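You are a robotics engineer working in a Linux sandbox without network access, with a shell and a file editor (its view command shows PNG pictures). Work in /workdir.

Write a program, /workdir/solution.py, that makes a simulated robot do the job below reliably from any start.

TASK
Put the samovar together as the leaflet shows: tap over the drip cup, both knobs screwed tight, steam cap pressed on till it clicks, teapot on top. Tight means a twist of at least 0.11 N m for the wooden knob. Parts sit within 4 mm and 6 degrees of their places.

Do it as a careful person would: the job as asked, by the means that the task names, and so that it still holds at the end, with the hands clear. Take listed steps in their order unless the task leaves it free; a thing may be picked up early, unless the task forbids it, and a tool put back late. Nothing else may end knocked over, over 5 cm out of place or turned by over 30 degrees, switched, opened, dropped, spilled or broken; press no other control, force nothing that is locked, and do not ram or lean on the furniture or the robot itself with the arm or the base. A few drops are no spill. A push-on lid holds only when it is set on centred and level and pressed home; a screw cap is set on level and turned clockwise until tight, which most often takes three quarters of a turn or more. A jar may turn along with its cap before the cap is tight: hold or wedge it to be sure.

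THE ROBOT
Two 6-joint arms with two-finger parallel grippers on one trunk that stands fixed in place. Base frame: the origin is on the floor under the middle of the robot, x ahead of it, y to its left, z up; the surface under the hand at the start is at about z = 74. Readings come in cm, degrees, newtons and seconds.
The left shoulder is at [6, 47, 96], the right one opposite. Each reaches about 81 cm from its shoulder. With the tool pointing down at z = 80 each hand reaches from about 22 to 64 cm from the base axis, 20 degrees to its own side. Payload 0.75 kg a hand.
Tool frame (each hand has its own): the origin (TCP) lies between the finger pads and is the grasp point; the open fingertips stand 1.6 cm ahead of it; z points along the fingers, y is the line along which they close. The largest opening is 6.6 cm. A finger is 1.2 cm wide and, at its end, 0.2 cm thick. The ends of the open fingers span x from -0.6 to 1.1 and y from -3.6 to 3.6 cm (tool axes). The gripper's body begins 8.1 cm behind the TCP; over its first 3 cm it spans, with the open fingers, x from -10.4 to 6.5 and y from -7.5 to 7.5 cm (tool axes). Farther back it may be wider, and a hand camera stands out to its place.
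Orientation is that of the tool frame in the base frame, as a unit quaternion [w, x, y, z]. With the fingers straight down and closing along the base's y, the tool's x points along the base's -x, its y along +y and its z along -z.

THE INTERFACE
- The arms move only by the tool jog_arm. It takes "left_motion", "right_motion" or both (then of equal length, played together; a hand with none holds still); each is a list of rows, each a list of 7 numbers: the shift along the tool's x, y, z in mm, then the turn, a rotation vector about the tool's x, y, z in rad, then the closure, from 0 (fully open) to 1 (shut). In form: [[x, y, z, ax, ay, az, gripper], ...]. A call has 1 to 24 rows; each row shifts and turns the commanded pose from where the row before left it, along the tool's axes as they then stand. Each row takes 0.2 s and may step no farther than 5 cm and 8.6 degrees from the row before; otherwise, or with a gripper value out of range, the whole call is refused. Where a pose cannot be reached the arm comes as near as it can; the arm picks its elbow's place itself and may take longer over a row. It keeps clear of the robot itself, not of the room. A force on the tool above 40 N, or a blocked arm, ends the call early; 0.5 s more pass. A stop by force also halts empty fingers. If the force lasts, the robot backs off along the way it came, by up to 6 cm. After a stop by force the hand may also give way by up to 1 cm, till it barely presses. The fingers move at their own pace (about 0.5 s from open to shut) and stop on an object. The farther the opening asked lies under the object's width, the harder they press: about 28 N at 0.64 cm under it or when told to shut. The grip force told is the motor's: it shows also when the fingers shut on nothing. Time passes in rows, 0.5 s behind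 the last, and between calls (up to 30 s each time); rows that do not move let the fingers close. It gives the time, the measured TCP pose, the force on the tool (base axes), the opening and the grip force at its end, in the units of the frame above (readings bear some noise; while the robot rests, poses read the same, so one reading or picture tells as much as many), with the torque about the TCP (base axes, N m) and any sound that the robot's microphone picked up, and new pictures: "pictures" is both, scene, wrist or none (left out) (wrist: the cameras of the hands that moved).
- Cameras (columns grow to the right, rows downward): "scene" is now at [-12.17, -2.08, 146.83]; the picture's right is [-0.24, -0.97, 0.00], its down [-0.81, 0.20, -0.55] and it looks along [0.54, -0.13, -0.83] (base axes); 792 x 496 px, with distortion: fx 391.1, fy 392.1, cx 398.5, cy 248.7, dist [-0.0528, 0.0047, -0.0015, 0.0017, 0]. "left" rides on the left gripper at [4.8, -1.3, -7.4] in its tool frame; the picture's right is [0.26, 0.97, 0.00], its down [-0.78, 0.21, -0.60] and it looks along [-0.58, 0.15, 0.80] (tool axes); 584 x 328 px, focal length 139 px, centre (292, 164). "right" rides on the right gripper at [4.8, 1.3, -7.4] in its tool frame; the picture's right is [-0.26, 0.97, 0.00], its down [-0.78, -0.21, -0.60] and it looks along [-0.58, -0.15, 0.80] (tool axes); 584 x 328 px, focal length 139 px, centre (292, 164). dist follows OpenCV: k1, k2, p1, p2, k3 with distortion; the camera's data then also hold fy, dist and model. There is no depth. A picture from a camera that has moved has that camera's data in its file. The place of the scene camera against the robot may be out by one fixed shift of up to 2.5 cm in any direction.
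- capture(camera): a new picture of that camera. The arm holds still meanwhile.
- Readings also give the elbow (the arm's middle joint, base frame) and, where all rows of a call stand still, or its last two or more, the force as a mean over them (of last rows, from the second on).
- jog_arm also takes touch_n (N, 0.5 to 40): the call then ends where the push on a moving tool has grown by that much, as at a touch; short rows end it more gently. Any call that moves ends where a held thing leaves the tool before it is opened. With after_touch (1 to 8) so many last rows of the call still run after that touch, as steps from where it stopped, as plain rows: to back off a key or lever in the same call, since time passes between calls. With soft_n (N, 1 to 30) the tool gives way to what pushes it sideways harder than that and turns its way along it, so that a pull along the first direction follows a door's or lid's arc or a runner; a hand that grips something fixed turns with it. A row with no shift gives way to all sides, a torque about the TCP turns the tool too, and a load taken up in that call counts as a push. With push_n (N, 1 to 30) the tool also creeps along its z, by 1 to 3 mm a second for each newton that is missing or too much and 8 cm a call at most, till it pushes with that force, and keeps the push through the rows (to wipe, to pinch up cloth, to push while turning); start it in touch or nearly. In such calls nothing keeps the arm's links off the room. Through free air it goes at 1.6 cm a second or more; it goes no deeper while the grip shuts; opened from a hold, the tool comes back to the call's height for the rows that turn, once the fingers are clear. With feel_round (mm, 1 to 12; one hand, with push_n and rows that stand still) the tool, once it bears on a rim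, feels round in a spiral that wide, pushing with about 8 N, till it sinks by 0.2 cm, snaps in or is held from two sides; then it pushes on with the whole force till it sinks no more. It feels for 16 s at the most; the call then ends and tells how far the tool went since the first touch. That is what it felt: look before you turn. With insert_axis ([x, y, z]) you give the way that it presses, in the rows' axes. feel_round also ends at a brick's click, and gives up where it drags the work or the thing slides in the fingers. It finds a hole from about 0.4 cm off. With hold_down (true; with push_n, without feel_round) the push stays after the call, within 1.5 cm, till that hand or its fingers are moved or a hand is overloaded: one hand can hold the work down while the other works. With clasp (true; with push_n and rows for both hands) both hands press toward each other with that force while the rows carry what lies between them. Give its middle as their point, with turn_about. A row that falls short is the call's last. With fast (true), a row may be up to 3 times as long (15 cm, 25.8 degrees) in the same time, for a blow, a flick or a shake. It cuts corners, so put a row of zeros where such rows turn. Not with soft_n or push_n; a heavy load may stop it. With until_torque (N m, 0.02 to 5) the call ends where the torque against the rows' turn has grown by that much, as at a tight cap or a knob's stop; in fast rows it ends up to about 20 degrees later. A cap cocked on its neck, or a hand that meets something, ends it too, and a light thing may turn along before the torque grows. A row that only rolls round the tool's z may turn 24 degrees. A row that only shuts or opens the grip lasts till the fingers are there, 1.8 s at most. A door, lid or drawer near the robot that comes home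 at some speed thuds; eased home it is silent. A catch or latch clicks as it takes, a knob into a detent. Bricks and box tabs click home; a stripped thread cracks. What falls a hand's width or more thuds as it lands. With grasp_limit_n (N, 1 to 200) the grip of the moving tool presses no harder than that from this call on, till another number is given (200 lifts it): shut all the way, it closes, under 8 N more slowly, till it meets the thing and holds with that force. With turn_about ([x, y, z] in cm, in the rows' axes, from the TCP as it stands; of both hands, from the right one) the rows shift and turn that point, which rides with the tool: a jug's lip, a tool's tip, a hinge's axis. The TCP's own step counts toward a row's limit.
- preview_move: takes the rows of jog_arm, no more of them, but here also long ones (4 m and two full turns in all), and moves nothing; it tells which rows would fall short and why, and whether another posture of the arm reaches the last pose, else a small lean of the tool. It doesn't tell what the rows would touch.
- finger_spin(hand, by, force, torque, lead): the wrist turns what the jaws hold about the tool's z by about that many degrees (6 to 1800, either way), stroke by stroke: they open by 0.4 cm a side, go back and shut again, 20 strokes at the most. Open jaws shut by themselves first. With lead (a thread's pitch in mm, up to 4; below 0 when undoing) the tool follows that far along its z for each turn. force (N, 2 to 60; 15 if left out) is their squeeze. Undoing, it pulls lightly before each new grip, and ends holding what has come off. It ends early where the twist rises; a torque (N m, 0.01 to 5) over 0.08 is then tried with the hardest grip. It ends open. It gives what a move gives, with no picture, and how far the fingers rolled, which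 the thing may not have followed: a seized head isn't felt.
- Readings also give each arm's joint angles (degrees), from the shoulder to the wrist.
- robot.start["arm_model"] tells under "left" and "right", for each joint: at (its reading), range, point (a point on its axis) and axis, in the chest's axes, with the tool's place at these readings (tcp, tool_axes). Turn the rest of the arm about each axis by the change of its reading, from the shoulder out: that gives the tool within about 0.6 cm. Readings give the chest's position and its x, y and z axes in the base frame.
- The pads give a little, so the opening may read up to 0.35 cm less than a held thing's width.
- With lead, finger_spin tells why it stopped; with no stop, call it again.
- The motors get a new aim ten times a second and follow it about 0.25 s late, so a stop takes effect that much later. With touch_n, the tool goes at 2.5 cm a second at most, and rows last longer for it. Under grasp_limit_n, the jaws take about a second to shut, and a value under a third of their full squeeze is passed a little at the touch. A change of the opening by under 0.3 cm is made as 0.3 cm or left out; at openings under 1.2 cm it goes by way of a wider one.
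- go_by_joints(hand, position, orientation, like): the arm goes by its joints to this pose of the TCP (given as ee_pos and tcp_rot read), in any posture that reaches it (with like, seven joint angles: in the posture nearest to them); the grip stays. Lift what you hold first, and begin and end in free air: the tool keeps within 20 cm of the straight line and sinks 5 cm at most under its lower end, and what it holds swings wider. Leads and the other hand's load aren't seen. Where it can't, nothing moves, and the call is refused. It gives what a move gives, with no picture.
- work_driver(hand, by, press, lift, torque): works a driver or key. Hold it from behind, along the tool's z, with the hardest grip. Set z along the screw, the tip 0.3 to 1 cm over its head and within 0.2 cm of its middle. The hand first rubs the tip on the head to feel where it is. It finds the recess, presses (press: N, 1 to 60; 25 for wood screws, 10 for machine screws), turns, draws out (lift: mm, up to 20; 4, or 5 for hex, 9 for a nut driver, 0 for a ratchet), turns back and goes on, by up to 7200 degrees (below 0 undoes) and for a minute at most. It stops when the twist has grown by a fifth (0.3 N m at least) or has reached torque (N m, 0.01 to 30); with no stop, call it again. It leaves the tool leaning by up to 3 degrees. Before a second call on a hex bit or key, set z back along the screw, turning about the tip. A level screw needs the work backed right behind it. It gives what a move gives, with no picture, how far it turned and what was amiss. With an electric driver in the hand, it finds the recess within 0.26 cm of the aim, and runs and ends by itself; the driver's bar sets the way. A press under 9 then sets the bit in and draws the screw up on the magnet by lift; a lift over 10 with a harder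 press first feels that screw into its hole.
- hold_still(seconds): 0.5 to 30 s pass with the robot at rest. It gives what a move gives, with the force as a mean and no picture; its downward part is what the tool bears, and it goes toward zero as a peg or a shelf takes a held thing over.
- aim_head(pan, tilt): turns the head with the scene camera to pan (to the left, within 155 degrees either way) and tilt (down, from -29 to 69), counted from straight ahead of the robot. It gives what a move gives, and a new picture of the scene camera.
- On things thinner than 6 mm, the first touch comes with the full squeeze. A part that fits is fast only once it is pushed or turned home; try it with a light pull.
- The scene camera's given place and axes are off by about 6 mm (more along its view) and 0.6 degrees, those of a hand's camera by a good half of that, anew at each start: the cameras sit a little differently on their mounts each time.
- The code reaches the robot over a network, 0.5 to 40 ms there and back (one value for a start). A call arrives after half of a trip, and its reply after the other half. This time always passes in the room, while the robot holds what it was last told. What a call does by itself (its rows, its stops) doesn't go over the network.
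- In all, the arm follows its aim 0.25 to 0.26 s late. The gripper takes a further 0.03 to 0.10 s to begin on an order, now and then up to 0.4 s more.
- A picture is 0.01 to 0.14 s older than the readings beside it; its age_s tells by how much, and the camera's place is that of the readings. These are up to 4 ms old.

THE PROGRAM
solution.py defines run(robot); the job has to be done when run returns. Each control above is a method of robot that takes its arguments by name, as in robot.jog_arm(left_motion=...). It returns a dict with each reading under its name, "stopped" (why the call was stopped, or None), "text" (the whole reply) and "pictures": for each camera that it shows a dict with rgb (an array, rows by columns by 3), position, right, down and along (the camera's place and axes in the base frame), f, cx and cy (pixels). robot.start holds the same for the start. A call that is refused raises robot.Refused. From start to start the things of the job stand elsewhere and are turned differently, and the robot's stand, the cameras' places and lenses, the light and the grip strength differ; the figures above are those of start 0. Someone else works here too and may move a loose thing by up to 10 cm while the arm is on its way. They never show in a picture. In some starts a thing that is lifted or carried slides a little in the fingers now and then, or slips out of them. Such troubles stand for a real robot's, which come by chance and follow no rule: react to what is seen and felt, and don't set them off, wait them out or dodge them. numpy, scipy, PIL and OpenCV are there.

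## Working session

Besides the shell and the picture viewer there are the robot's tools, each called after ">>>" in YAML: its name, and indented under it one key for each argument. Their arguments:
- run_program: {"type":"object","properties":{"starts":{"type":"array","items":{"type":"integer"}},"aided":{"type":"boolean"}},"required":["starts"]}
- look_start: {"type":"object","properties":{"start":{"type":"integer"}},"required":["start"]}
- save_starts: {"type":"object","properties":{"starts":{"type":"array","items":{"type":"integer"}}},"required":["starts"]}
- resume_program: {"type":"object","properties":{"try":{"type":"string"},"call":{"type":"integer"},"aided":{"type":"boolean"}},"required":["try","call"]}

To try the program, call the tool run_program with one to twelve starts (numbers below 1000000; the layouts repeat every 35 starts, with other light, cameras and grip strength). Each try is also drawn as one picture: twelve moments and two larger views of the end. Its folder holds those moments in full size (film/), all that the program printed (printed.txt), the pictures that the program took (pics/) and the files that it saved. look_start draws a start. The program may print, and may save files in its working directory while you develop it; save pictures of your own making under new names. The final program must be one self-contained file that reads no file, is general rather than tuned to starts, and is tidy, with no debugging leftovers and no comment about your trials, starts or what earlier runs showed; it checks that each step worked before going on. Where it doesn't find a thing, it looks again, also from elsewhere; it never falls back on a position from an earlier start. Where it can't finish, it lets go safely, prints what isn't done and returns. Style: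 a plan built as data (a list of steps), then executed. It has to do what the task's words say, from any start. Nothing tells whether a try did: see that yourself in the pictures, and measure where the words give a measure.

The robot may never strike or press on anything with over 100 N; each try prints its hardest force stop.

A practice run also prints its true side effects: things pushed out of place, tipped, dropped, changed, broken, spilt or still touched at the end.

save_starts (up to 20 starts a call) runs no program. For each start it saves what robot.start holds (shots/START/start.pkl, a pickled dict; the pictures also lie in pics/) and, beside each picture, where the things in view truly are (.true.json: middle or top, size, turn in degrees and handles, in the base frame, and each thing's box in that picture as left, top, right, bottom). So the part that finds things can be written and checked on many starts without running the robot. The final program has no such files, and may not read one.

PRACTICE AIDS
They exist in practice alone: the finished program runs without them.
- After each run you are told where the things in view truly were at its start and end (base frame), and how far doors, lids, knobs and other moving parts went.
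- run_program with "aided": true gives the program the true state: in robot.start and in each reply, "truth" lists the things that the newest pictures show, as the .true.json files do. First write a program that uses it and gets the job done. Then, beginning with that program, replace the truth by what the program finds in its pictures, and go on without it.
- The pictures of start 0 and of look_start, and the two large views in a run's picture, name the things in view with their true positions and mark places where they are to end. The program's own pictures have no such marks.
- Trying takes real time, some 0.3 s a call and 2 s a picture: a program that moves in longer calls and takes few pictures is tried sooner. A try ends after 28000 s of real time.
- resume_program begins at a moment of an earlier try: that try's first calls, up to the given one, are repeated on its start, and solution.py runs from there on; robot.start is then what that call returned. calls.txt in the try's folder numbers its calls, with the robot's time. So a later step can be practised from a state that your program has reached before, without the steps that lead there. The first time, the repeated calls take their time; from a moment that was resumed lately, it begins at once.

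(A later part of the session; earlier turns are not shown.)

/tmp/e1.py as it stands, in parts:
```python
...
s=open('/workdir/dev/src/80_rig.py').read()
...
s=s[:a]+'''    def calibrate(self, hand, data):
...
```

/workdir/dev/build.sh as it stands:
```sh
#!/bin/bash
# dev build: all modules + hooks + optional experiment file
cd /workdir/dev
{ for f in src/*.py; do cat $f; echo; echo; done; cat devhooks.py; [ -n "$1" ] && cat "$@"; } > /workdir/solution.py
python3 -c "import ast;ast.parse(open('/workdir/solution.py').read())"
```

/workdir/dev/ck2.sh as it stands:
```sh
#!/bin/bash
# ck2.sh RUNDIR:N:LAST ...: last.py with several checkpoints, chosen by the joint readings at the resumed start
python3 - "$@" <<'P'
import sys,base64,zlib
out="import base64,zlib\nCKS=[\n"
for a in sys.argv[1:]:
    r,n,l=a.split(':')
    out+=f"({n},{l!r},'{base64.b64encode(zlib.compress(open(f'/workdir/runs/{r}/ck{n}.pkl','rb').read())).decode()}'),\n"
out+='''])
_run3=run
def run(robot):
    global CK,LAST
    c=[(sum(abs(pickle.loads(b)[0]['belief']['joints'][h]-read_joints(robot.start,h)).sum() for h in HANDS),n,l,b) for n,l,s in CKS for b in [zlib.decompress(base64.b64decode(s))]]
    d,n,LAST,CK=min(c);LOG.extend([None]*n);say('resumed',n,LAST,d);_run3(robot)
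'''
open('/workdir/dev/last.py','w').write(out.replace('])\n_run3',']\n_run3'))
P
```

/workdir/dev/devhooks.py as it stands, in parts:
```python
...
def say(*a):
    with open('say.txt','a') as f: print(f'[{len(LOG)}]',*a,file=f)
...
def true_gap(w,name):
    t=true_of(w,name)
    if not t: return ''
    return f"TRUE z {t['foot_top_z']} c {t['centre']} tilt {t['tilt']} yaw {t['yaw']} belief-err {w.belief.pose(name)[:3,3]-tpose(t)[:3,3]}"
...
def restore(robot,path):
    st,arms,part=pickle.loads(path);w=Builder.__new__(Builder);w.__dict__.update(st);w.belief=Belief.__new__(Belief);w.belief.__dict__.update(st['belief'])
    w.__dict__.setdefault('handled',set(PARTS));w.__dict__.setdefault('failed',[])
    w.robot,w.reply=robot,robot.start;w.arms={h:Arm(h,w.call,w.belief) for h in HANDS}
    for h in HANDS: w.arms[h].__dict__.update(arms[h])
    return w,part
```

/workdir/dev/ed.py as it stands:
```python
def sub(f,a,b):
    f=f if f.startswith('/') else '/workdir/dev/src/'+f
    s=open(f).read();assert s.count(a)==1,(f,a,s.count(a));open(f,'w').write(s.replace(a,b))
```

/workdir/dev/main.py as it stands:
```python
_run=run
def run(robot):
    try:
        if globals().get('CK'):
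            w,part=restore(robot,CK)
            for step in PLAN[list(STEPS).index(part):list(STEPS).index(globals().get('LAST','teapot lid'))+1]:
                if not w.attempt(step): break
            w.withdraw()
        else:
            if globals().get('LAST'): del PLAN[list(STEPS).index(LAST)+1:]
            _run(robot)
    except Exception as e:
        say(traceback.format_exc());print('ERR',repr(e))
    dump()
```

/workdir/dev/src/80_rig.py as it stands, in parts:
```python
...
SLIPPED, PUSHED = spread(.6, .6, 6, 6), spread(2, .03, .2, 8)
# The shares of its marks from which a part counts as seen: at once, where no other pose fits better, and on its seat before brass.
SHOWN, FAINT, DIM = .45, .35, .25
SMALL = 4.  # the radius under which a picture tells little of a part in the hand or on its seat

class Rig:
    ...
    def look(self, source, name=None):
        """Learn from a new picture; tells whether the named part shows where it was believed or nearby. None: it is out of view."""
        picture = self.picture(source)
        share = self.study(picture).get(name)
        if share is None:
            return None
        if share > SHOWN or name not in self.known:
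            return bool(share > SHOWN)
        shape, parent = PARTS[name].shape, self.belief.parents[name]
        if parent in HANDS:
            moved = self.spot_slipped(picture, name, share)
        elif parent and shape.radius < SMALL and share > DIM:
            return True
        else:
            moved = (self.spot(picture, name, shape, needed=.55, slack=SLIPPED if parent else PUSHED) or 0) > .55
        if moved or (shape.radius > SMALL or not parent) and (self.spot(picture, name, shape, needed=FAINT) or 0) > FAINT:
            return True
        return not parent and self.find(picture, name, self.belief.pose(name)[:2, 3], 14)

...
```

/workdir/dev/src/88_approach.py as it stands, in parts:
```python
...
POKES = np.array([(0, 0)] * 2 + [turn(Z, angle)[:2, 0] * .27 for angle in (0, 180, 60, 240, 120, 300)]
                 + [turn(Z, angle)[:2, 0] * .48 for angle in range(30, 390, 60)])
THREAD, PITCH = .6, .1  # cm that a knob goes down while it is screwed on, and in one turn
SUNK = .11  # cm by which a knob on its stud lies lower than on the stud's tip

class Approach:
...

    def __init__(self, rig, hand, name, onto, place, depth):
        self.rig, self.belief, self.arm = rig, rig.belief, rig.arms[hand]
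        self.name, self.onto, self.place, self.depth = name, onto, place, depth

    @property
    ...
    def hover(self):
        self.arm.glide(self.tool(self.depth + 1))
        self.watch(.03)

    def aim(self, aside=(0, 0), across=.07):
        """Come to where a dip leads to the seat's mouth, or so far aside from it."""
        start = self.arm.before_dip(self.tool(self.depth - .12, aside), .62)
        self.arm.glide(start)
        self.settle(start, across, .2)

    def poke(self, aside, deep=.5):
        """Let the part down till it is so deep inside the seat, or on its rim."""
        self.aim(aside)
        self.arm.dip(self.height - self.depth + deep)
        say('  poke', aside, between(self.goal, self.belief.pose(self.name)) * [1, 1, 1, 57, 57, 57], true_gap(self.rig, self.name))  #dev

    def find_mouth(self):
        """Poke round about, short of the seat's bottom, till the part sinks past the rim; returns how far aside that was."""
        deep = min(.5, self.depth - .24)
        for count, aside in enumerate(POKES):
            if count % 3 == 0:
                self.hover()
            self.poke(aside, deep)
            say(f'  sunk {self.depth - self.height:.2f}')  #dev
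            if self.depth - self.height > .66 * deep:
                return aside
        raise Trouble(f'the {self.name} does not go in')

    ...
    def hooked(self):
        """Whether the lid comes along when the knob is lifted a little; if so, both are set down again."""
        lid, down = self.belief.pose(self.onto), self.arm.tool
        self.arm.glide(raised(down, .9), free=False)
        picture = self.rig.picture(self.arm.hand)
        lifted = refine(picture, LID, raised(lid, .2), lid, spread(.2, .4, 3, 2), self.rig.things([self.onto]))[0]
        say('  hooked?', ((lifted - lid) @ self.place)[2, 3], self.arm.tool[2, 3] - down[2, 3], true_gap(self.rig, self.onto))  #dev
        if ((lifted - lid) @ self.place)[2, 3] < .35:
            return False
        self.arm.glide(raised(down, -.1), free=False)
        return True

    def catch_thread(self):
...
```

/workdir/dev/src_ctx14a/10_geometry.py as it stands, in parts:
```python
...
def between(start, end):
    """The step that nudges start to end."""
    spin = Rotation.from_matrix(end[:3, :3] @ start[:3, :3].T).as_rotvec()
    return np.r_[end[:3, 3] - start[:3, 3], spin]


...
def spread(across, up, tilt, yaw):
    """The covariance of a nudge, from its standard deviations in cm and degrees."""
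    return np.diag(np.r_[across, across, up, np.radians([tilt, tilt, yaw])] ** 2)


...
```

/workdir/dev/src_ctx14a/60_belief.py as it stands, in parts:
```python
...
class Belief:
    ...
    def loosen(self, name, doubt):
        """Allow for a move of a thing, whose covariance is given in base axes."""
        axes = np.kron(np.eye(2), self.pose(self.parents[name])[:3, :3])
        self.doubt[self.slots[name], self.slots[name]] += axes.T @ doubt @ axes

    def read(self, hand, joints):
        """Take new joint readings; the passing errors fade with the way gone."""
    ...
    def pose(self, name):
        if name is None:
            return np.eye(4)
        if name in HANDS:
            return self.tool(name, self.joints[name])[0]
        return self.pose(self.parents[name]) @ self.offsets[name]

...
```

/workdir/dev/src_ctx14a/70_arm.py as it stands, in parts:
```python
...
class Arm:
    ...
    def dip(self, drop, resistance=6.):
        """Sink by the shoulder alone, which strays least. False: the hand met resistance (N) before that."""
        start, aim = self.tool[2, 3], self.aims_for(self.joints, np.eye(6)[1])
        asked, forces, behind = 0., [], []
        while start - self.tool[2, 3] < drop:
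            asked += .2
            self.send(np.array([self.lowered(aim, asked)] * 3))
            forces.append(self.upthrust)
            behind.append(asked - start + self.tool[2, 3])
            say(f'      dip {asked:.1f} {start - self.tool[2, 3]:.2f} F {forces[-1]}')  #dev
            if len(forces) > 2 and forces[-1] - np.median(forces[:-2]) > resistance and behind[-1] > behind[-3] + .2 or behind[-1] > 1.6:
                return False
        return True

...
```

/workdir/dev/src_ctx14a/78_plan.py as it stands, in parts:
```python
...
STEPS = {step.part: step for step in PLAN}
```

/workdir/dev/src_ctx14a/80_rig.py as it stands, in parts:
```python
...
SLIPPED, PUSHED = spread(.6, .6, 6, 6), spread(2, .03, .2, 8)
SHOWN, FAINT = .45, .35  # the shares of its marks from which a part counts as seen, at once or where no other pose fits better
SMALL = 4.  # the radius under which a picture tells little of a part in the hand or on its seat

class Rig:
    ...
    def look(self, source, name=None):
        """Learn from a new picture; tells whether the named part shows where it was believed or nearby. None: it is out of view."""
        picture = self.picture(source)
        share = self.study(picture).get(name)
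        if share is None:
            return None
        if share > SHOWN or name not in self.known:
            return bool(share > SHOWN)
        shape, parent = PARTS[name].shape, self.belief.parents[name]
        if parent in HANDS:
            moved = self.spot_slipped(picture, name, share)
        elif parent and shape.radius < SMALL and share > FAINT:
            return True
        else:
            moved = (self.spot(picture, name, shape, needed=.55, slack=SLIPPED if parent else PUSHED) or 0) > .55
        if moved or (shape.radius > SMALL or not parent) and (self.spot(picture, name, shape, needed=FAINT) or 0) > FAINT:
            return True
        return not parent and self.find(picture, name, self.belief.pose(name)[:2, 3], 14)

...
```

```bash
cd /workdir/dev; cat > su.py <<'E'
import glob,re,sys,numpy as np
from numpy.linalg import norm
f=lambda s:np.array(s.split(),float)
rows=[]
for d in sorted(glob.glob('/workdir/runs/'+sys.argv[1]+'_start*')):
    try: S=open(d+'/say.txt').read()
    except: continue
    R=[(int(m[1]),m[2].strip(),float(m[3]),int(m[4]),int(m[5]),float(m[6]),f(m[7]),f(m[8]),int(m[9]),int(m[10])) for m in re.finditer(r'\[(\d+)\] +spot (.{11}) ok +d\d+ sh(\S+) n(\d+)/(\d+) sur(\S+) \[(.*?)\] \[.*?\] true-fit \[(.*?)\] yaw (\S+) tilt (\d+)',S)]
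    for r in R:
        if r[5]>1.5 and r[9]<20 and r[0]>20 and r[2]<.45+.03*r[5]:
            o=[q[7] for q in R if q[0]==r[0] and q[1]!=r[1] and q[9]<20]
            if not o: continue
            e=r[7]-np.median(o,0)
            rows.append(((r[2]-.45)/r[5],f"{d[-12:-9]} {d[-3:]} {r[0]} {r[1]} sh{r[2]} n{r[3]}/{r[4]} sur{r[5]} err before {norm(e+r[6]):.2f} after {norm(e):.2f}",norm(e)>norm(e+r[6])))
for r in sorted(rows): print('%.3f'%r[0],r[1],'WORSE'*int(r[2]))
E
python3 su.py "0[34][04589]" | tail -50
```

```text
0.024 039 204 573 urn sh0.5 n55/55 sur2.1 err before 0.07 after 0.25 WORSE
0.024 034 165 723 second knob sh0.57 n62/60 sur5.0 err before 0.41 after 0.13 
0.025 035 183 185 ash pan sh0.6 n102/102 sur6.1 err before 0.12 after 0.53 WORSE
0.025 034 165 618 urn sh0.49 n96/93 sur1.6 err before 0.10 after 0.21 WORSE
0.025 035 181 370 urn sh0.49 n77/78 sur1.6 err before 0.21 after 0.35 WORSE
0.025 038 186 444 urn sh0.49 n51/51 sur1.6 err before 0.09 after 0.29 WORSE
0.025 039 205 280 urn sh0.49 n165/160 sur1.6 err before 0.03 after 0.22 WORSE
0.025 034 164 516 urn sh0.5 n77/77 sur2.0 err before 0.22 after 0.24 WORSE
0.025 034 170 125 ring lid sh0.5 n180/179 sur2.0 err before 0.27 after 0.38 WORSE
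0.025 035 172 23 ring lid sh0.5 n316/312 sur2.0 err before 0.14 after 0.27 WORSE
0.025 039 204 575 urn sh0.5 n51/51 sur2.0 err before 0.05 after 0.18 WORSE
0.025 034 163 553 tap key sh0.51 n67/66 sur2.4 err before 0.12 after 0.04 
0.025 035 178 340 ring lid sh0.51 n211/260 sur2.4 err before 0.21 after 0.15 
0.025 040 218 463 ring lid sh0.51 n305/300 sur2.4 err before 0.50 after 0.77 WORSE
0.025 038 196 641 urn sh0.52 n76/79 sur2.8 err before 0.06 after 0.27 WORSE
0.025 038 198 749 tap key sh0.54 n63/62 sur3.6 err before 0.56 after 0.27 
0.025 039 209 743 foot sh0.52 n193/165 sur2.8 err before 0.22 after 0.49 WORSE
0.025 040 212 745 second knob sh0.53 n60/67 sur3.2 err before 0.37 after 0.22 
0.025 040 218 752 urn sh0.52 n59/57 sur2.8 err before 0.01 after 0.29 WORSE
0.026 040 216 797 urn sh0.53 n103/103 sur3.1 err before 0.19 after 0.41 WORSE
0.026 038 171 621 urn sh0.51 n81/79 sur2.3 err before 0.16 after 0.33 WORSE
0.026 038 183 487 urn sh0.51 n76/97 sur2.3 err before 0.08 after 0.21 WORSE
0.026 038 195 749 ring lid sh0.51 n269/343 sur2.3 err before 0.14 after 0.24 WORSE
0.026 040 215 33 tap key sh0.5 n48/46 sur1.9 err before 0.31 after 0.34 WORSE
0.027 035 175 460 tap key sh0.52 n27/26 sur2.6 err before 0.17 after 0.36 WORSE
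0.027 035 179 552 urn sh0.52 n72/74 sur2.6 err before 0.03 after 0.24 WORSE
0.027 034 170 47 ring lid sh0.51 n100/116 sur2.2 err before 0.02 after 0.26 WORSE
0.027 040 216 422 urn sh0.51 n48/48 sur2.2 err before 0.05 after 0.23 WORSE
0.027 040 215 999 foot sh0.54 n103/94 sur3.3 err before 0.33 after 0.73 WORSE
0.028 035 187 376 urn sh0.5 n148/163 sur1.8 err before 0.17 after 0.34 WORSE
0.028 039 206 609 urn sh0.5 n73/74 sur1.8 err before 0.19 after 0.19 WORSE
0.028 035 178 998 foot sh0.54 n160/139 sur3.2 err before 0.22 after 0.69 WORSE
0.028 034 160 813 teapot lid sh0.56 n59/59 sur3.9 err before 0.60 after 0.90 WORSE
0.029 034 164 728 steam cap sh0.73 n42/48 sur9.8 err before 0.49 after 0.12 
0.029 034 169 494 ring lid sh0.51 n294/294 sur2.1 err before 0.15 after 0.26 WORSE
0.029 039 199 747 first knob sh0.51 n27/27 sur2.1 err before 0.28 after 0.11 
0.029 040 216 404 foot sh0.51 n142/120 sur2.1 err before 0.11 after 0.35 WORSE
0.029 034 164 514 urn sh0.55 n78/78 sur3.5 err before 0.20 after 0.32 WORSE
0.029 034 160 846 teapot lid sh0.54 n59/59 sur3.1 err before 0.59 after 0.85 WORSE
0.029 034 157 46 foot sh0.52 n76/77 sur2.4 err before 0.23 after 0.20 
0.029 035 172 506 urn sh0.52 n60/60 sur2.4 err before 0.13 after 0.30 WORSE
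0.029 039 205 30 foot sh0.57 n114/113 sur4.1 err before 0.38 after 0.61 WORSE
0.029 034 169 299 ring lid sh0.5 n297/297 sur1.7 err before 0.13 after 0.24 WORSE
0.029 038 171 51 urn sh0.5 n95/95 sur1.7 err before 0.20 after 0.34 WORSE
0.029 040 216 116 teapot sh0.5 n74/68 sur1.7 err before 0.16 after 0.50 WORSE
0.029 040 222 420 urn sh0.5 n96/89 sur1.7 err before 0.06 after 0.28 WORSE
0.029 034 161 450 tap key sh0.55 n67/67 sur3.4 err before 0.14 after 0.15 WORSE
0.030 034 161 742 tap key sh0.53 n74/74 sur2.7 err before 0.12 after 0.13 WORSE
0.030 035 187 820 foot sh0.53 n187/178 sur2.7 err before 0.27 after 0.68 WORSE
0.030 034 163 288 urn sh0.59 n162/170 sur4.7 err before 0.35 after 1.07 WORSE
```

```bash
cd /workdir/dev; python3 su.py "0[34][04589]" | awk '$1<0.02' | grep -E "key|knob|cap|pan|grate|teapot lid" | awk '{n=$5" "$6; sub(/ sh.*/,"",n); c[n]++; for(i=1;i<=NF;i++){if($i=="before")b=$(i+1); if($i=="after")a=$(i+1)}; B[n]+=b;A[n]+=a; if(a<b-.15)g[n]++; if(a>b+.15)w[n]++} END{for(n in c)print n,c[n],B[n]/c[n],A[n]/c[n],"much better",g[n]+0,"much worse",w[n]+0}'
```

```text
first knob 2 0.185 0.19 much better 0 much worse 0
teapot lid 3 0.283333 0.38 much better 1 much worse 2
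tap key 8 0.19625 0.32375 much better 2 much worse 2
ash pan 3 0.203333 0.303333 much better 0 much worse 1
grate 1 0.18 0.32 much better 0 much worse 0
second knob 1 0.54 0.24 much better 1 much worse 0
```

```bash
cd /workdir/dev; cat > e_.py <<'E'
from ed import sub
sub('80_rig.py','''# The shares of its marks from which a part counts as seen: at once, where no other pose fits better, and on its seat before brass.
SHOWN, FAINT, DIM = .45, .35, .25
''','''SHOWN, FAINT = .45, .35  # the shares of its marks from which a part counts as seen, at once or where no other pose fits better
''')
sub('80_rig.py','shape.radius < SMALL and share > DIM:','shape.radius < SMALL and share > FAINT:')
sub('70_arm.py','''                return False
        return True

    def lowered''','''                return False
        return len(forces) < 3 or np.mean(forces[-2:]) - forces[0] < resistance

    def lowered''')
sub('70_arm.py','False: the hand met resistance (N) before that.','False: the hand met resistance (N), which ends the move.')
sub('88_approach.py','''SUNK = .11 ''','''TIPPING = 1.7  # N on the tap that begin to tip the urn
SUNK = .11 ''')
sub('88_approach.py','''name, onto, place, depth

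''','''name, onto, place, depth
        self.gives_way = bool(onto) and STEPS[name].finish == 'drop'

''')
sub('88_approach.py','''        """Let the part down till it is so deep inside the seat, or on its rim."""
        self.aim(aside)
        self.arm.dip(self.height - self.depth + deep)
        say('  poke', aside, between(self.goal, self.belief.pose(self.name)) * [1, 1, 1, 57, 57, 57], true_gap(self.rig, self.name))  #dev
''','''        """Let the part down till it is so deep inside the seat, or on its rim. False: it pushed a seat that gives way."""
        self.aim(aside)
        free = self.arm.dip(self.height - self.depth + deep, TIPPING if self.gives_way else 6.)
        say('  poke', aside, free, between(self.goal, self.belief.pose(self.name)) * [1, 1, 1, 57, 57, 57], true_gap(self.rig, self.name))  #dev
        return free or not self.gives_way
''')
sub('88_approach.py','''        deep = min(.5, self.depth - .24)
        for count, aside in enumerate(POKES):
            if count % 3 == 0:
                self.hover()
            self.poke(aside, deep)
            say(f'  sunk {self.depth - self.height:.2f}')  #dev
            if self.depth - self.height > .66 * deep:
                return aside
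''','''        deep, steady = min(.5, self.depth - .24), True
        for count, aside in enumerate(POKES):
            if count % 3 == 0 or not steady:
                self.hover()
            steady = self.poke(aside, deep)
            say(f'  sunk {self.depth - self.height:.2f}')  #dev
            if not steady:
                self.belief.loosen(self.onto, spread(.08, .02, .2, 2))
            elif self.depth - self.height > .66 * deep:
                return aside
''')
E
python3 e_.py; grep -n "STEP" ../runs/040_start215/say.txt | head -7;  grep -n "STEP" ../runs/038_start194/say.txt | head -7; ./ck2.sh "040_start220:154:grate" "040_start215:373:tap key" "039_start207:423:tap key"; ./build.sh main.py last.py
```

```text
3:[3] STEP foot t 4.8
341:[209] STEP ash pan t 375.3
384:[245] STEP grate t 445.2
437:[277] STEP urn t 489.5
448:[283] STEP urn t 513.7
589:[373] STEP tap key t 669.3
682:[435] STEP tap key t 761.9
3:[3] STEP foot t 4.6
318:[185] STEP ash pan t 357.5
366:[226] STEP grate t 425.9
428:[263] STEP urn t 483.2
503:[303] STEP tap key t 554.5
600:[377] STEP ring lid t 638.1
665:[426] STEP first knob t 705.7
```

```bash
cd /workdir/dev; ./ck2.sh "040_start220:154:grate" "040_start215:373:tap key" "039_start207:423:tap key" "038_start194:303:tap key"; sed -i "s/w.__dict__.setdefault('failed',\[\])/w.__dict__.setdefault('failed',[]);w.__dict__.setdefault('last_seats',{})/" devhooks.py; ./build.sh main.py last.py
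```

```text
(no output)
```

>>> resume_program:
  try: "040_start215"
  call: 373
  aided: true

```text
start 215: the program ran to its end; ended at 730 s after 39 calls; force stops 0; side effects: none; picture: runs/041_start215/film.png
truly, at the start (base frame, cm): samovar foot middle [46.5, 1.3, 77.1], turned -85.0 degrees; ash pan middle [26.0, -23.1, 75.0], turned 78.0 degrees; iron grate middle [37.3, -23.8, 75.4], turned -71.0 degrees; samovar urn middle [69.0, 26.7, 82.9], turned 148.0 degrees; ring lid middle [55.6, -19.4, 75.7], turned -99.0 degrees; samovar crown middle [52.2, -39.5, 76.2], turned -47.0 degrees; small teapot middle [36.1, -41.7, 77.9], turned -131.0 degrees; small teapot lid middle [28.4, -3.5, 75.6], turned -112.0 degrees; tap key middle [39.4, 15.4, 77.1], turned -49.0 degrees; wooden knob middle [31.7, 13.0, 75.2], turned -119.0 degrees; wooden knob middle [25.8, -12.1, 75.2], turned -147.0 degrees; steam cap middle [25.5, 24.1, 75.0], turned 178.0 degrees; key block middle [30.0, 36.0, 75.1], turned -90.0 degrees
truly, at the end (base frame, cm): samovar foot middle [31.8, -1.0, 77.1], turned -86.0 degrees; samovar urn middle [33.9, -0.8, 88.3], turned -86.0 degrees; ring lid middle [55.6, -19.4, 75.7], turned -99.0 degrees; samovar crown middle [52.2, -39.5, 76.2], turned -47.0 degrees; small teapot middle [36.1, -41.7, 77.9], turned -131.0 degrees; small teapot lid middle [53.1, 41.2, 75.6], turned -80.0 degrees; tap key middle [25.4, -1.4, 86.7], turned 94.0 degrees; wooden knob middle [44.4, 32.4, 75.8], turned 69.0 degrees; wooden knob middle [45.8, -27.9, 75.8], turned 110.0 degrees; steam cap middle [25.5, 24.1, 75.0], turned 178.0 degrees; key block middle [30.0, 36.0, 75.1], turned -90.0 degrees
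```

>>> resume_program:
  try: "040_start220"
  call: 154
  aided: true

```text
start 220: the program ran to its end; ended at 485 s after 116 calls; force stops 0; side effects: none; picture: runs/042_start220/film.png
truly, at the start (base frame, cm): samovar foot middle [46.8, 6.3, 77.1], turned -96.0 degrees; ash pan middle [26.1, -5.5, 75.0], turned 49.0 degrees; iron grate middle [35.8, -12.2, 75.4], turned 115.0 degrees; samovar urn middle [53.6, 34.1, 82.9], turned -76.0 degrees; ring lid middle [51.6, -13.8, 75.7], turned -91.0 degrees; samovar crown middle [54.7, -31.4, 76.2], turned 55.0 degrees; small teapot middle [32.6, -37.3, 77.9], turned 156.0 degrees; small teapot lid middle [29.7, -21.5, 75.6], turned -82.0 degrees; tap key middle [32.7, 48.9, 77.1], turned -77.0 degrees; wooden knob middle [30.6, 21.9, 75.2], turned -173.0 degrees; wooden knob middle [26.9, 8.8, 75.2], turned -147.0 degrees; steam cap middle [27.4, -13.4, 75.0], turned 129.0 degrees; key block middle [30.0, 41.0, 75.1], turned -90.0 degrees
truly, at the end (base frame, cm): samovar foot middle [31.1, 2.2, 77.1], turned -94.0 degrees; ash pan middle [36.9, 2.0, 77.2], turned -151.0 degrees; iron grate middle [36.9, 1.7, 79.8], turned 52.0 degrees; samovar urn middle [53.6, 34.1, 82.9], turned -76.0 degrees; ring lid middle [51.6, -13.8, 75.7], turned -91.0 degrees; samovar crown middle [54.7, -31.4, 76.2], turned 55.0 degrees; small teapot middle [32.6, -37.3, 77.9], turned 156.0 degrees; small teapot lid middle [29.7, -21.5, 75.6], turned -82.0 degrees; tap key middle [32.7, 48.9, 77.1], turned -77.0 degrees; wooden knob middle [45.6, 50.5, 75.8], turned 82.0 degrees; wooden knob middle [44.4, -34.8, 75.8], turned -28.0 degrees; steam cap middle [27.4, -13.4, 75.0], turned 129.0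 degrees; key block middle [30.0, 41.0, 75.1], turned -90.0 degrees
ash pan: not in sight: foot
```

```bash
cd /workdir/dev; echo > last.py; ./build.sh main.py last.py
```

```text
(no output)
```

>>> run_program:
  starts: [223,224,225,226,227,228,229,230,231,232,233,234]
  aided: true

```text
start 223: the program ran to its end; ended at 1599 s after 1034 calls; force stops 0; side effects: sam key on the floor; picture: runs/043_start223/film.png
truly, at the start (base frame, cm): samovar foot middle [53.1, 1.0, 77.1], turned -90.0 degrees; ash pan middle [36.6, -17.9, 75.0], turned -28.0 degrees; iron grate middle [45.3, -18.9, 75.4], turned -88.0 degrees; samovar urn middle [68.6, 28.2, 82.9], turned 158.0 degrees; ring lid middle [61.9, -17.9, 75.7], turned -43.0 degrees; samovar crown middle [65.0, -46.8, 76.2], turned 157.0 degrees; small teapot middle [49.8, -40.3, 77.9], turned -76.0 degrees; small teapot lid middle [38.2, -29.7, 75.6], turned -97.0 degrees; tap key middle [49.0, 43.9, 77.1], turned 40.0 degrees; wooden knob middle [43.3, 13.8, 75.2], turned -56.0 degrees; wooden knob middle [36.4, 6.6, 75.2], turned -133.0 degrees; steam cap middle [33.1, -10.2, 75.0], turned -51.0 degrees; key block middle [40.0, 36.0, 75.1], turned -90.0 degrees
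truly, at the end (base frame, cm): samovar foot middle [33.7, 4.2, 77.1], turned -107.0 degrees; samovar urn middle [35.7, 3.7, 88.3], turned -109.0 degrees; ring lid middle [39.3, 2.6, 93.5], turned -109.0 degrees; samovar crown middle [39.2, 2.6, 97.4], turned -143.0 degrees; small teapot middle [39.3, 2.8, 102.3], turned -109.0 degrees; small teapot lid middle [39.4, 2.9, 107.2], turned 104.0 degrees; tap key middle [41.5, 58.7, 0.8], turned 132.0 degrees; wooden knob middle [41.3, 8.5, 94.6], turned 165.0 degrees; wooden knob middle [37.3, -3.3, 94.6], turned 104.0 degrees; steam cap middle [33.8, 4.5, 93.9], turned -101.0 degrees; key block middle [40.0, 36.0, 75.1], turned -90.0 degrees
ash pan: the right arm was stopped: stopped in row 5 (right hand): the held thing left the tool; the commanded pose is now the measured one
tap key: the tap key is not where it was left
The tap key shows nowhere else, so it is taken to be on its seat.
The samovar is put together.

start 224: the program ran to its end; ended at 1457 s after 896 calls; force stops 0; side effects: none; picture: runs/043_start224/film.png
truly, at the start (base frame, cm): samovar foot middle [38.1, 11.0, 77.1], turned -90.0 degrees; ash pan middle [29.9, -2.9, 75.0], turned -68.0 degrees; iron grate middle [31.7, -13.6, 75.4], turned 68.0 degrees; samovar urn middle [61.2, 35.9, 82.9], turned 148.0 degrees; ring lid middle [48.6, -7.8, 75.7], turned -83.0 degrees; samovar crown middle [48.0, -25.4, 76.2], turned 157.0 degrees; small teapot middle [28.5, -36.4, 77.9], turned -48.0 degrees; small teapot lid middle [20.8, -3.9, 75.6], turned 18.0 degrees; tap key middle [35.1, 52.1, 77.1], turned -88.0 degrees; wooden knob middle [56.3, 12.0, 75.2], turned 180.0 degrees; wooden knob middle [31.3, 31.5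, 75.2], turned -166.0 degrees; steam cap middle [32.8, 21.0, 75.0], turned -91.0 degrees; key block middle [25.0, 46.0, 75.1], turned -90.0 degrees
truly, at the end (base frame, cm): samovar foot middle [30.7, 9.8, 77.1], turned -90.0 degrees; samovar urn middle [33.0, 9.7, 88.3], turned -90.0 degrees; ring lid middle [36.6, 9.8, 93.5], turned -91.0 degrees; samovar crown middle [36.8, 9.8, 97.4], turned 114.0 degrees; small teapot middle [36.8, 9.8, 102.3], turned -91.0 degrees; small teapot lid middle [36.9, 9.9, 107.2], turned 18.0 degrees; tap key middle [24.5, 9.8, 86.7], turned 89.0 degrees; wooden knob middle [36.7, 16.0, 94.6], turned -96.0 degrees; wooden knob middle [36.5, 3.6, 94.6], turned -20.0 degrees; steam cap middle [30.8, 9.9, 93.9], turned -78.0 degrees; key block middle [25.0, 46.0, 75.1], turned -90.0 degrees
foot: the foot does not show where it was
The samovar is put together.

start 225: the program ran to its end; ended at 1356 s after 876 calls; force stops 0; side effects: none; picture: runs/043_start225/film.png
truly, at the start (base frame, cm): samovar foot middle [57.4, -6.5, 77.1], turned 96.0 degrees; ash pan middle [33.2, -36.0, 75.0], turned -160.0 degrees; iron grate middle [34.9, -25.1, 75.4], turned 172.0 degrees; samovar urn middle [45.3, 15.5, 82.9], turned -90.0 degrees; ring lid middle [50.0, -29.0, 75.7], turned -90.0 degrees; samovar crown middle [52.8, -56.3, 76.2], turned 34.0 degrees; small teapot middle [37.0, -45.5, 77.9], turned 0.0 degrees; small teapot lid middle [39.4, -57.7, 75.6], turned 171.0 degrees; tap key middle [36.0, 35.9, 77.1], turned 127.0 degrees; wooden knob middle [34.6, -14.1, 75.2], turned 162.0 degrees; wooden knob middle [29.3, 8.7, 75.2], turned 24.0 degrees; steam cap middle [39.3, -7.9, 75.0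], turned -31.0 degrees; key block middle [30.0, 26.0, 75.1], turned -90.0 degrees
truly, at the end (base frame, cm): samovar foot middle [35.9, 4.7, 77.1], turned 82.0 degrees; samovar urn middle [33.8, 4.8, 88.3], turned 80.0 degrees; ring lid middle [30.1, 5.5, 93.5], turned 80.0 degrees; samovar crown middle [30.1, 5.4, 97.4], turned -170.0 degrees; small teapot middle [30.1, 5.5, 102.3], turned 81.0 degrees; small teapot lid middle [30.1, 5.5, 107.2], turned -3.0 degrees; tap key middle [42.1, 3.2, 86.7], turned -100.0 degrees; wooden knob middle [29.1, -0.6, 94.6], turned 110.0 degrees; wooden knob middle [31.1, 11.6, 94.6], turned 99.0 degrees; key block middle [30.0, 26.0, 75.1], turned -90.0 degrees
The samovar is put together.

start 226: the program ran to its end; ended at 1408 s after 940 calls; force stops 0; side effects: none; picture: runs/043_start226/film.png
truly, at the start (base frame, cm): samovar foot middle [44.7, 4.9, 77.1], turned -91.0 degrees; ash pan middle [29.8, -11.9, 75.0], turned 64.0 degrees; iron grate middle [33.0, -23.6, 75.4], turned -79.0 degrees; samovar urn middle [54.6, 34.2, 82.9], turned -122.0 degrees; ring lid middle [51.1, -11.7, 75.7], turned -96.0 degrees; samovar crown middle [58.1, -36.7, 76.2], turned 130.0 degrees; small teapot middle [37.4, -41.2, 77.9], turned -22.0 degrees; small teapot lid middle [45.4, -26.5, 75.6], turned -139.0 degrees; tap key middle [31.8, 18.4, 77.1], turned 83.0 degrees; wooden knob middle [27.0, 12.7, 75.2], turned 16.0 degrees; wooden knob middle [25.3, -3.3, 75.2], turned -80.0 degrees; steam cap middle [38.3, -11.0, 75.0], turned -104.0 degrees; key block middle [30.0, 41.0, 75.1], turned -90.0 degrees
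truly, at the end (base frame, cm): samovar foot middle [30.6, 3.7, 77.1], turned -91.0 degrees; samovar urn middle [32.8, 3.8, 88.3], turned -91.0 degrees; ring lid middle [36.6, 3.7, 93.5], turned -88.0 degrees; samovar crown middle [36.4, 3.8, 97.4], turned 114.0 degrees; small teapot middle [36.6, 4.0, 102.3], turned -90.0 degrees; small teapot lid middle [36.7, 4.1, 107.2], turned 145.0 degrees; tap key middle [24.3, 3.8, 86.7], turned 59.0 degrees; wooden knob middle [36.4, 9.9, 94.6], turned -111.0 degrees; wooden knob middle [36.9, -2.5, 94.6], turned -78.0 degrees; steam cap middle [30.8, 3.5, 93.9], turned 141.0 degrees; key block middle [30.0, 41.0, 75.1], turned -90.0 degrees
tap key: the left arm was stopped: stopped in row 5 (left hand): the held thing left the tool; the commanded pose is now the measured one
The samovar is put together.

start 227: the program ran to its end; ended at 1322 s after 838 calls; force stops 0; side effects: none; picture: runs/043_start227/film.png
truly, at the start (base frame, cm): samovar foot middle [48.9, 4.4, 77.1], turned -82.0 degrees; ash pan middle [40.9, -8.9, 75.0], turned -88.0 degrees; iron grate middle [32.6, -17.2, 75.4], turned 85.0 degrees; samovar urn middle [55.2, 35.1, 82.9], turned 87.0 degrees; ring lid middle [56.2, -17.5, 75.7], turned 118.0 degrees; samovar crown middle [53.5, -43.1, 76.2], turned -68.0 degrees; small teapot middle [37.5, -47.6, 77.9], turned -104.0 degrees; small teapot lid middle [36.8, -27.7, 75.6], turned 87.0 degrees; tap key middle [39.7, 33.3, 77.1], turned 73.0 degrees; wooden knob middle [31.7, 8.7, 75.2], turned -126.0 degrees; wooden knob middle [29.2, -9.4, 75.2], turned -120.0 degrees; steam cap middle [51.0, -32.5, 75.0], turned 111.0 degrees; key block middle [35.0, 36.0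, 75.1], turned -90.0 degrees
truly, at the end (base frame, cm): samovar foot middle [30.7, 0.4, 77.1], turned -83.0 degrees; samovar urn middle [32.8, 0.7, 88.3], turned -84.0 degrees; ring lid middle [36.7, 1.0, 93.5], turned -84.0 degrees; samovar crown middle [36.6, 1.1, 97.4], turned 43.0 degrees; small teapot middle [36.6, 1.2, 102.3], turned -84.0 degrees; small teapot lid middle [36.6, 1.1, 107.2], turned 4.0 degrees; tap key middle [24.4, -0.1, 86.7], turned 95.0 degrees; wooden knob middle [36.0, 7.2, 94.6], turned 148.0 degrees; wooden knob middle [37.4, -5.1, 94.6], turned -124.0 degrees; steam cap middle [30.9, 0.4, 93.9], turned 164.0 degrees; key block middle [35.0, 36.0, 75.1], turned -90.0 degrees
The samovar is put together.

start 228: the program ran to its end; ended at 1406 s after 917 calls; force stops 0; side effects: none; picture: runs/043_start228/film.png
truly, at the start (base frame, cm): samovar foot middle [43.6, -3.2, 77.1], turned -86.0 degrees; ash pan middle [37.1, -16.1, 75.0], turned -86.0 degrees; iron grate middle [33.7, -25.3, 75.4], turned -96.0 degrees; samovar urn middle [58.6, 23.1, 82.9], turned -76.0 degrees; ring lid middle [52.9, -23.7, 75.7], turned 58.0 degrees; samovar crown middle [57.1, -49.2, 76.2], turned 19.0 degrees; small teapot middle [36.5, -45.6, 77.9], turned -137.0 degrees; small teapot lid middle [24.7, -26.3, 75.6], turned 157.0 degrees; tap key middle [21.6, 12.3, 77.1], turned -61.0 degrees; wooden knob middle [38.7, 33.4, 75.2], turned 100.0 degrees; wooden knob middle [27.3, -14.7, 75.2], turned 94.0 degrees; steam cap middle [31.6, -32.9, 75.0], turned -116.0 degrees; key block middle [30.0, 31.0, 75.1], turned -90.0 degrees; leaflet middle [79.5, -31.2, 87.3], turned -92.0 degrees
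truly, at the end (base frame, cm): samovar foot middle [31.6, -0.1, 77.1], turned -86.0 degrees; ash pan middle [37.5, 0.5, 77.2], turned 65.0 degrees; iron grate middle [37.5, 0.4, 79.8], turned 32.0 degrees; samovar urn middle [33.7, 0.1, 88.3], turned -88.0 degrees; ring lid middle [37.3, 0.1, 93.5], turned -89.0 degrees; samovar crown middle [37.4, 0.3, 97.4], turned 66.0 degrees; small teapot middle [37.5, 0.6, 102.3], turned -86.0 degrees; small teapot lid middle [37.4, 0.6, 107.2], turned 80.0 degrees; tap key middle [25.3, -0.2, 86.7], turned -94.0 degrees; wooden knob middle [37.2, 6.3, 94.6], turned -115.0 degrees; wooden knob middle [37.3, -6.1, 94.6], turned -128.0 degrees; steam cap middle [31.5, 0.1, 93.9], turned 51.0 degrees; key block middle [30.0, 31.0, 75.1], turned -90.0 degrees
The samovar is put together.

start 229: the program ran to its end; ended at 1398 s after 864 calls; force stops 0; side effects: none; picture: runs/043_start229/film.png
truly, at the start (base frame, cm): samovar foot middle [53.3, 12.2, 77.1], turned -85.0 degrees; ash pan middle [35.5, 3.3, 75.0], turned -70.0 degrees; iron grate middle [39.7, -7.3, 75.4], turned -92.0 degrees; samovar urn middle [57.6, 38.2, 82.9], turned 158.0 degrees; ring lid middle [57.5, -9.1, 75.7], turned -180.0 degrees; samovar crown middle [61.5, -27.6, 76.2], turned 67.0 degrees; small teapot middle [44.5, -28.2, 77.9], turned -46.0 degrees; small teapot lid middle [30.3, -26.4, 75.6], turned -104.0 degrees; tap key middle [35.1, 30.1, 77.1], turned 48.0 degrees; wooden knob middle [32.1, -15.4, 75.2], turned 168.0 degrees; wooden knob middle [38.3, 37.3, 75.2], turned -75.0 degrees; steam cap middle [45.2, -14.9, 75.0], turned -36.0 degrees; key block middle [35.0, 46.0, 75.1], turned -90.0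 degrees
truly, at the end (base frame, cm): samovar foot middle [30.9, 10.0, 77.1], turned -131.0 degrees; samovar urn middle [32.6, 8.6, 88.3], turned -133.0 degrees; ring lid middle [35.2, 6.0, 93.5], turned -134.0 degrees; samovar crown middle [35.3, 6.1, 97.4], turned 125.0 degrees; small teapot middle [35.4, 6.2, 102.3], turned -133.0 degrees; small teapot lid middle [35.4, 6.2, 107.2], turned 63.0 degrees; tap key middle [26.4, 14.3, 86.7], turned 47.0 degrees; wooden knob middle [30.9, 1.5, 94.6], turned -63.0 degrees; wooden knob middle [39.5, 10.5, 94.6], turned 82.0 degrees; steam cap middle [31.0, 10.0, 93.9], turned 11.0 degrees; key block middle [35.0, 46.0, 75.1], turned -90.0 degrees
steam cap: no clear path for the right arm
The samovar is put together.

start 230: the program ran to its end; ended at 464 s after 199 calls; force stops 0; side effects: none; picture: runs/043_start230/film.png
truly, at the start (base frame, cm): samovar foot middle [54.3, -2.2, 77.1], turned -93.0 degrees; ash pan middle [35.9, -23.6, 75.0], turned -116.0 degrees; iron grate middle [45.4, -22.6, 75.4], turned -76.0 degrees; samovar urn middle [65.9, 24.4, 82.9], turned -180.0 degrees; ring lid middle [59.7, -21.7, 75.7], turned -93.0 degrees; samovar crown middle [58.5, -48.7, 76.2], turned 92.0 degrees; small teapot middle [45.8, -42.1, 77.9], turned 105.0 degrees; small teapot lid middle [36.0, -9.0, 75.6], turned -177.0 degrees; tap key middle [54.4, 44.3, 77.1], turned -131.0 degrees; wooden knob middle [41.1, -15.2, 75.2], turned -10.0 degrees; wooden knob middle [35.7, 13.8, 75.2], turned 40.0 degrees; steam cap middle [41.6, 12.5, 75.0], turned -104.0 degrees; key block middle [40.0, 36.0, 75.1], turned -90.0 degrees
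truly, at the end (base frame, cm): samovar foot middle [58.8, 1.4, 77.1], turned -92.0 degrees; ash pan middle [35.9, -23.6, 75.0], turned -116.0 degrees; iron grate middle [45.4, -22.6, 75.4], turned -76.0 degrees; samovar urn middle [44.1, 22.1, 82.9], turned -122.0 degrees; ring lid middle [59.7, -21.7, 75.7], turned -93.0 degrees; samovar crown middle [58.5, -48.7, 76.2], turned 92.0 degrees; small teapot middle [45.8, -42.1, 77.9], turned 105.0 degrees; small teapot lid middle [56.0, -36.8, 75.6], turned -123.0 degrees; tap key middle [54.4, 44.3, 77.1], turned -131.0 degrees; wooden knob middle [41.0, -52.8, 75.8], turned -79.0 degrees; wooden knob middle [46.3, 46.7, 75.8], turned 70.0 degrees; steam cap middle [55.0, 35.4, 75.0], turned -164.0 degrees; key block middle [40.0, 36.0, 75.1], turned -90.0 degrees
foot: the foot has moved
foot: no room to take hold of the foot
foot: no room to take hold of the foot
foot: no room to take hold of the foot
foot: no room to take hold of the foot
foot: no room to take hold of the foot
foot: no room to take hold of the foot
foot: no room to take hold of the foot
foot: no room to take hold of the foot
foot: no room to take hold of the foot
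Not done: foot, ash pan, grate, urn, tap key, ring lid, first knob, second knob, steam cap, crown, teapot, teapot lid

start 231: the program ran to its end; ended at 1398 s after 915 calls; force stops 0; side effects: none; picture: runs/043_start231/film.png
truly, at the start (base frame, cm): samovar foot middle [43.0, 12.7, 77.1], turned -98.0 degrees; ash pan middle [63.5, 15.7, 75.0], turned 35.0 degrees; iron grate middle [34.5, -8.6, 75.4], turned 110.0 degrees; samovar urn middle [54.1, 38.2, 82.9], turned 3.0 degrees; ring lid middle [51.6, -7.1, 75.7], turned -95.0 degrees; samovar crown middle [57.4, -33.1, 76.2], turned -118.0 degrees; small teapot middle [38.2, -33.0, 77.9], turned -172.0 degrees; small teapot lid middle [34.5, -22.1, 75.6], turned -91.0 degrees; tap key middle [30.4, 36.4, 77.1], turned 35.0 degrees; wooden knob middle [36.3, 29.6, 75.2], turned -80.0 degrees; wooden knob middle [25.1, 11.3, 75.2], turned -34.0 degrees; steam cap middle [24.6, -12.3, 75.0], turned -161.0 degrees; key block middle [30.0, 46.0, 75.1], turned -90.0 degrees
truly, at the end (base frame, cm): samovar foot middle [28.5, 2.9, 77.1], turned -32.0 degrees; samovar urn middle [29.8, 4.8, 88.3], turned -32.0 degrees; ring lid middle [31.6, 8.1, 93.5], turned -34.0 degrees; samovar crown middle [31.7, 7.9, 97.4], turned -149.0 degrees; small teapot middle [31.9, 7.8, 102.3], turned -31.0 degrees; small teapot lid middle [31.8, 7.9, 107.2], turned 29.0 degrees; tap key middle [25.3, -2.4, 86.7], turned -30.0 degrees; wooden knob middle [26.5, 11.6, 94.6], turned 169.0 degrees; wooden knob middle [36.7, 4.6, 94.6], turned 155.0 degrees; steam cap middle [28.3, 3.3, 93.9], turned -150.0 degrees; key block middle [30.0, 46.0, 75.1], turned -90.0 degrees
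foot: not in sight: foot
steam cap: the steam cap does not click
The samovar is put together.

start 232: the program ran to its end; ended at 1416 s after 896 calls; force stops 0; side effects: none; picture: runs/043_start232/film.png
truly, at the start (base frame, cm): samovar foot middle [46.4, 0.0, 77.1], turned -76.0 degrees; ash pan middle [27.7, -7.2, 75.0], turned 31.0 degrees; iron grate middle [24.7, -21.7, 75.4], turned -60.0 degrees; samovar urn middle [59.9, 23.8, 82.9], turned 2.0 degrees; ring lid middle [53.0, -23.0, 75.7], turned -122.0 degrees; samovar crown middle [57.2, -45.4, 76.2], turned -150.0 degrees; small teapot middle [40.6, -44.6, 77.9], turned 78.0 degrees; small teapot lid middle [27.2, -33.1, 75.6], turned -16.0 degrees; tap key middle [31.8, 23.7, 77.1], turned -5.0 degrees; wooden knob middle [36.2, 16.2, 75.2], turned -140.0 degrees; wooden knob middle [29.7, 8.4, 75.2], turned -115.0 degrees; steam cap middle [38.7, -15.4, 75.0], turned 42.0 degrees; key block middle [30.0, 36.0, 75.1], turned -90.0 degrees
truly, at the end (base frame, cm): samovar foot middle [31.5, 1.9, 77.1], turned -90.0 degrees; samovar urn middle [33.6, 2.0, 88.3], turned -90.0 degrees; ring lid middle [37.5, 2.0, 93.5], turned -89.0 degrees; samovar crown middle [37.4, 1.9, 97.4], turned -28.0 degrees; small teapot middle [37.3, 1.8, 102.3], turned -90.0 degrees; small teapot lid middle [37.3, 1.7, 107.2], turned -135.0 degrees; tap key middle [25.2, 2.0, 86.7], turned 92.0 degrees; wooden knob middle [37.4, 8.2, 94.6], turned 169.0 degrees; wooden knob middle [37.7, -4.2, 94.6], turned -102.0 degrees; steam cap middle [31.7, 1.9, 93.9], turned -45.0 degrees; key block middle [30.0, 36.0, 75.1], turned -90.0 degrees
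second knob: the second knob has moved
The samovar is put together.

start 233: the program ran to its end; ended at 1398 s after 876 calls; force stops 0; side effects: none; picture: runs/043_start233/film.png
truly, at the start (base frame, cm): samovar foot middle [48.8, -9.8, 77.1], turned -91.0 degrees; ash pan middle [29.9, -33.5, 75.0], turned -94.0 degrees; iron grate middle [39.0, -25.9, 75.4], turned 151.0 degrees; samovar urn middle [58.8, 21.0, 82.9], turned 110.0 degrees; ring lid middle [56.3, -33.7, 75.7], turned -95.0 degrees; samovar crown middle [62.3, -50.7, 76.2], turned -50.0 degrees; small teapot middle [37.0, -49.5, 77.9], turned -179.0 degrees; small teapot lid middle [39.7, -36.0, 75.6], turned -12.0 degrees; tap key middle [37.4, 38.6, 77.1], turned 146.0 degrees; wooden knob middle [33.7, 18.4, 75.2], turned 160.0 degrees; wooden knob middle [39.3, 11.0, 75.2], turned 5.0 degrees; steam cap middle [34.5, 3.7, 75.0], turned -47.0 degrees; key block middle [35.0, 26.0, 75.1], turned -90.0 degrees
truly, at the end (base frame, cm): samovar foot middle [31.3, 0.5, 77.1], turned -92.0 degrees; ash pan middle [37.2, 0.3, 77.2], turned 173.0 degrees; iron grate middle [37.1, 0.2, 79.8], turned 59.0 degrees; samovar urn middle [33.4, 0.5, 88.3], turned -93.0 degrees; ring lid middle [37.0, 0.2, 93.5], turned -93.0 degrees; samovar crown middle [37.1, 0.2, 97.4], turned 8.0 degrees; small teapot middle [37.1, 0.2, 102.3], turned -93.0 degrees; small teapot lid middle [37.0, 0.2, 107.2], turned -120.0 degrees; tap key middle [25.0, 1.0, 86.7], turned 88.0 degrees; wooden knob middle [37.3, 6.4, 94.6], turned 82.0 degrees; wooden knob middle [36.7, -6.0, 94.6], turned 42.0 degrees; steam cap middle [31.2, 0.5, 93.9], turned -109.0 degrees; key block middle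 [35.0, 26.0, 75.1], turned -90.0 degrees
The samovar is put together.

start 234: the program ran to its end; ended at 1401 s after 909 calls; force stops 0; side effects: none; picture: runs/043_start234/film.png
truly, at the start (base frame, cm): samovar foot middle [60.3, 19.0, 77.1], turned 63.0 degrees; ash pan middle [30.6, 26.0, 75.0], turned -165.0 degrees; iron grate middle [22.5, -11.5, 75.4], turned -88.0 degrees; samovar urn middle [56.7, 46.3, 82.9], turned 168.0 degrees; ring lid middle [47.1, -14.2, 75.7], turned 178.0 degrees; samovar crown middle [50.4, -35.6, 76.2], turned -145.0 degrees; small teapot middle [34.4, -36.2, 77.9], turned -70.0 degrees; small teapot lid middle [30.7, -12.3, 75.6], turned -8.0 degrees; tap key middle [27.0, 35.0, 77.1], turned 16.0 degrees; wooden knob middle [37.5, 15.2, 75.2], turned 84.0 degrees; wooden knob middle [21.7, 53.8, 75.2], turned 175.0 degrees; steam cap middle [33.2, 3.1, 75.0], turned -158.0 degrees; key block middle [25.0, 46.0, 75.1], turned -90.0 degrees; leaflet middle [73.1, -17.6, 87.3], turned -96.0 degrees
truly, at the end (base frame, cm): samovar foot middle [33.0, 5.5, 77.1], turned 63.0 degrees; samovar urn middle [31.1, 6.4, 88.3], turned 63.0 degrees; ring lid middle [27.9, 8.1, 93.5], turned 61.0 degrees; samovar crown middle [27.9, 8.1, 97.4], turned 6.0 degrees; small teapot middle [27.9, 8.1, 102.3], turned 62.0 degrees; small teapot lid middle [27.9, 8.0, 107.2], turned -95.0 degrees; tap key middle [38.6, 2.5, 86.7], turned 64.0 degrees; wooden knob middle [24.9, 2.7, 94.6], turned 121.0 degrees; wooden knob middle [30.9, 13.6, 94.6], turned -128.0 degrees; steam cap middle [33.0, 5.3, 93.9], turned -6.0 degrees; key block middle [25.0, 46.0, 75.1], turned -90.0 degrees
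second knob: the second knob has moved
The samovar is put together.
```

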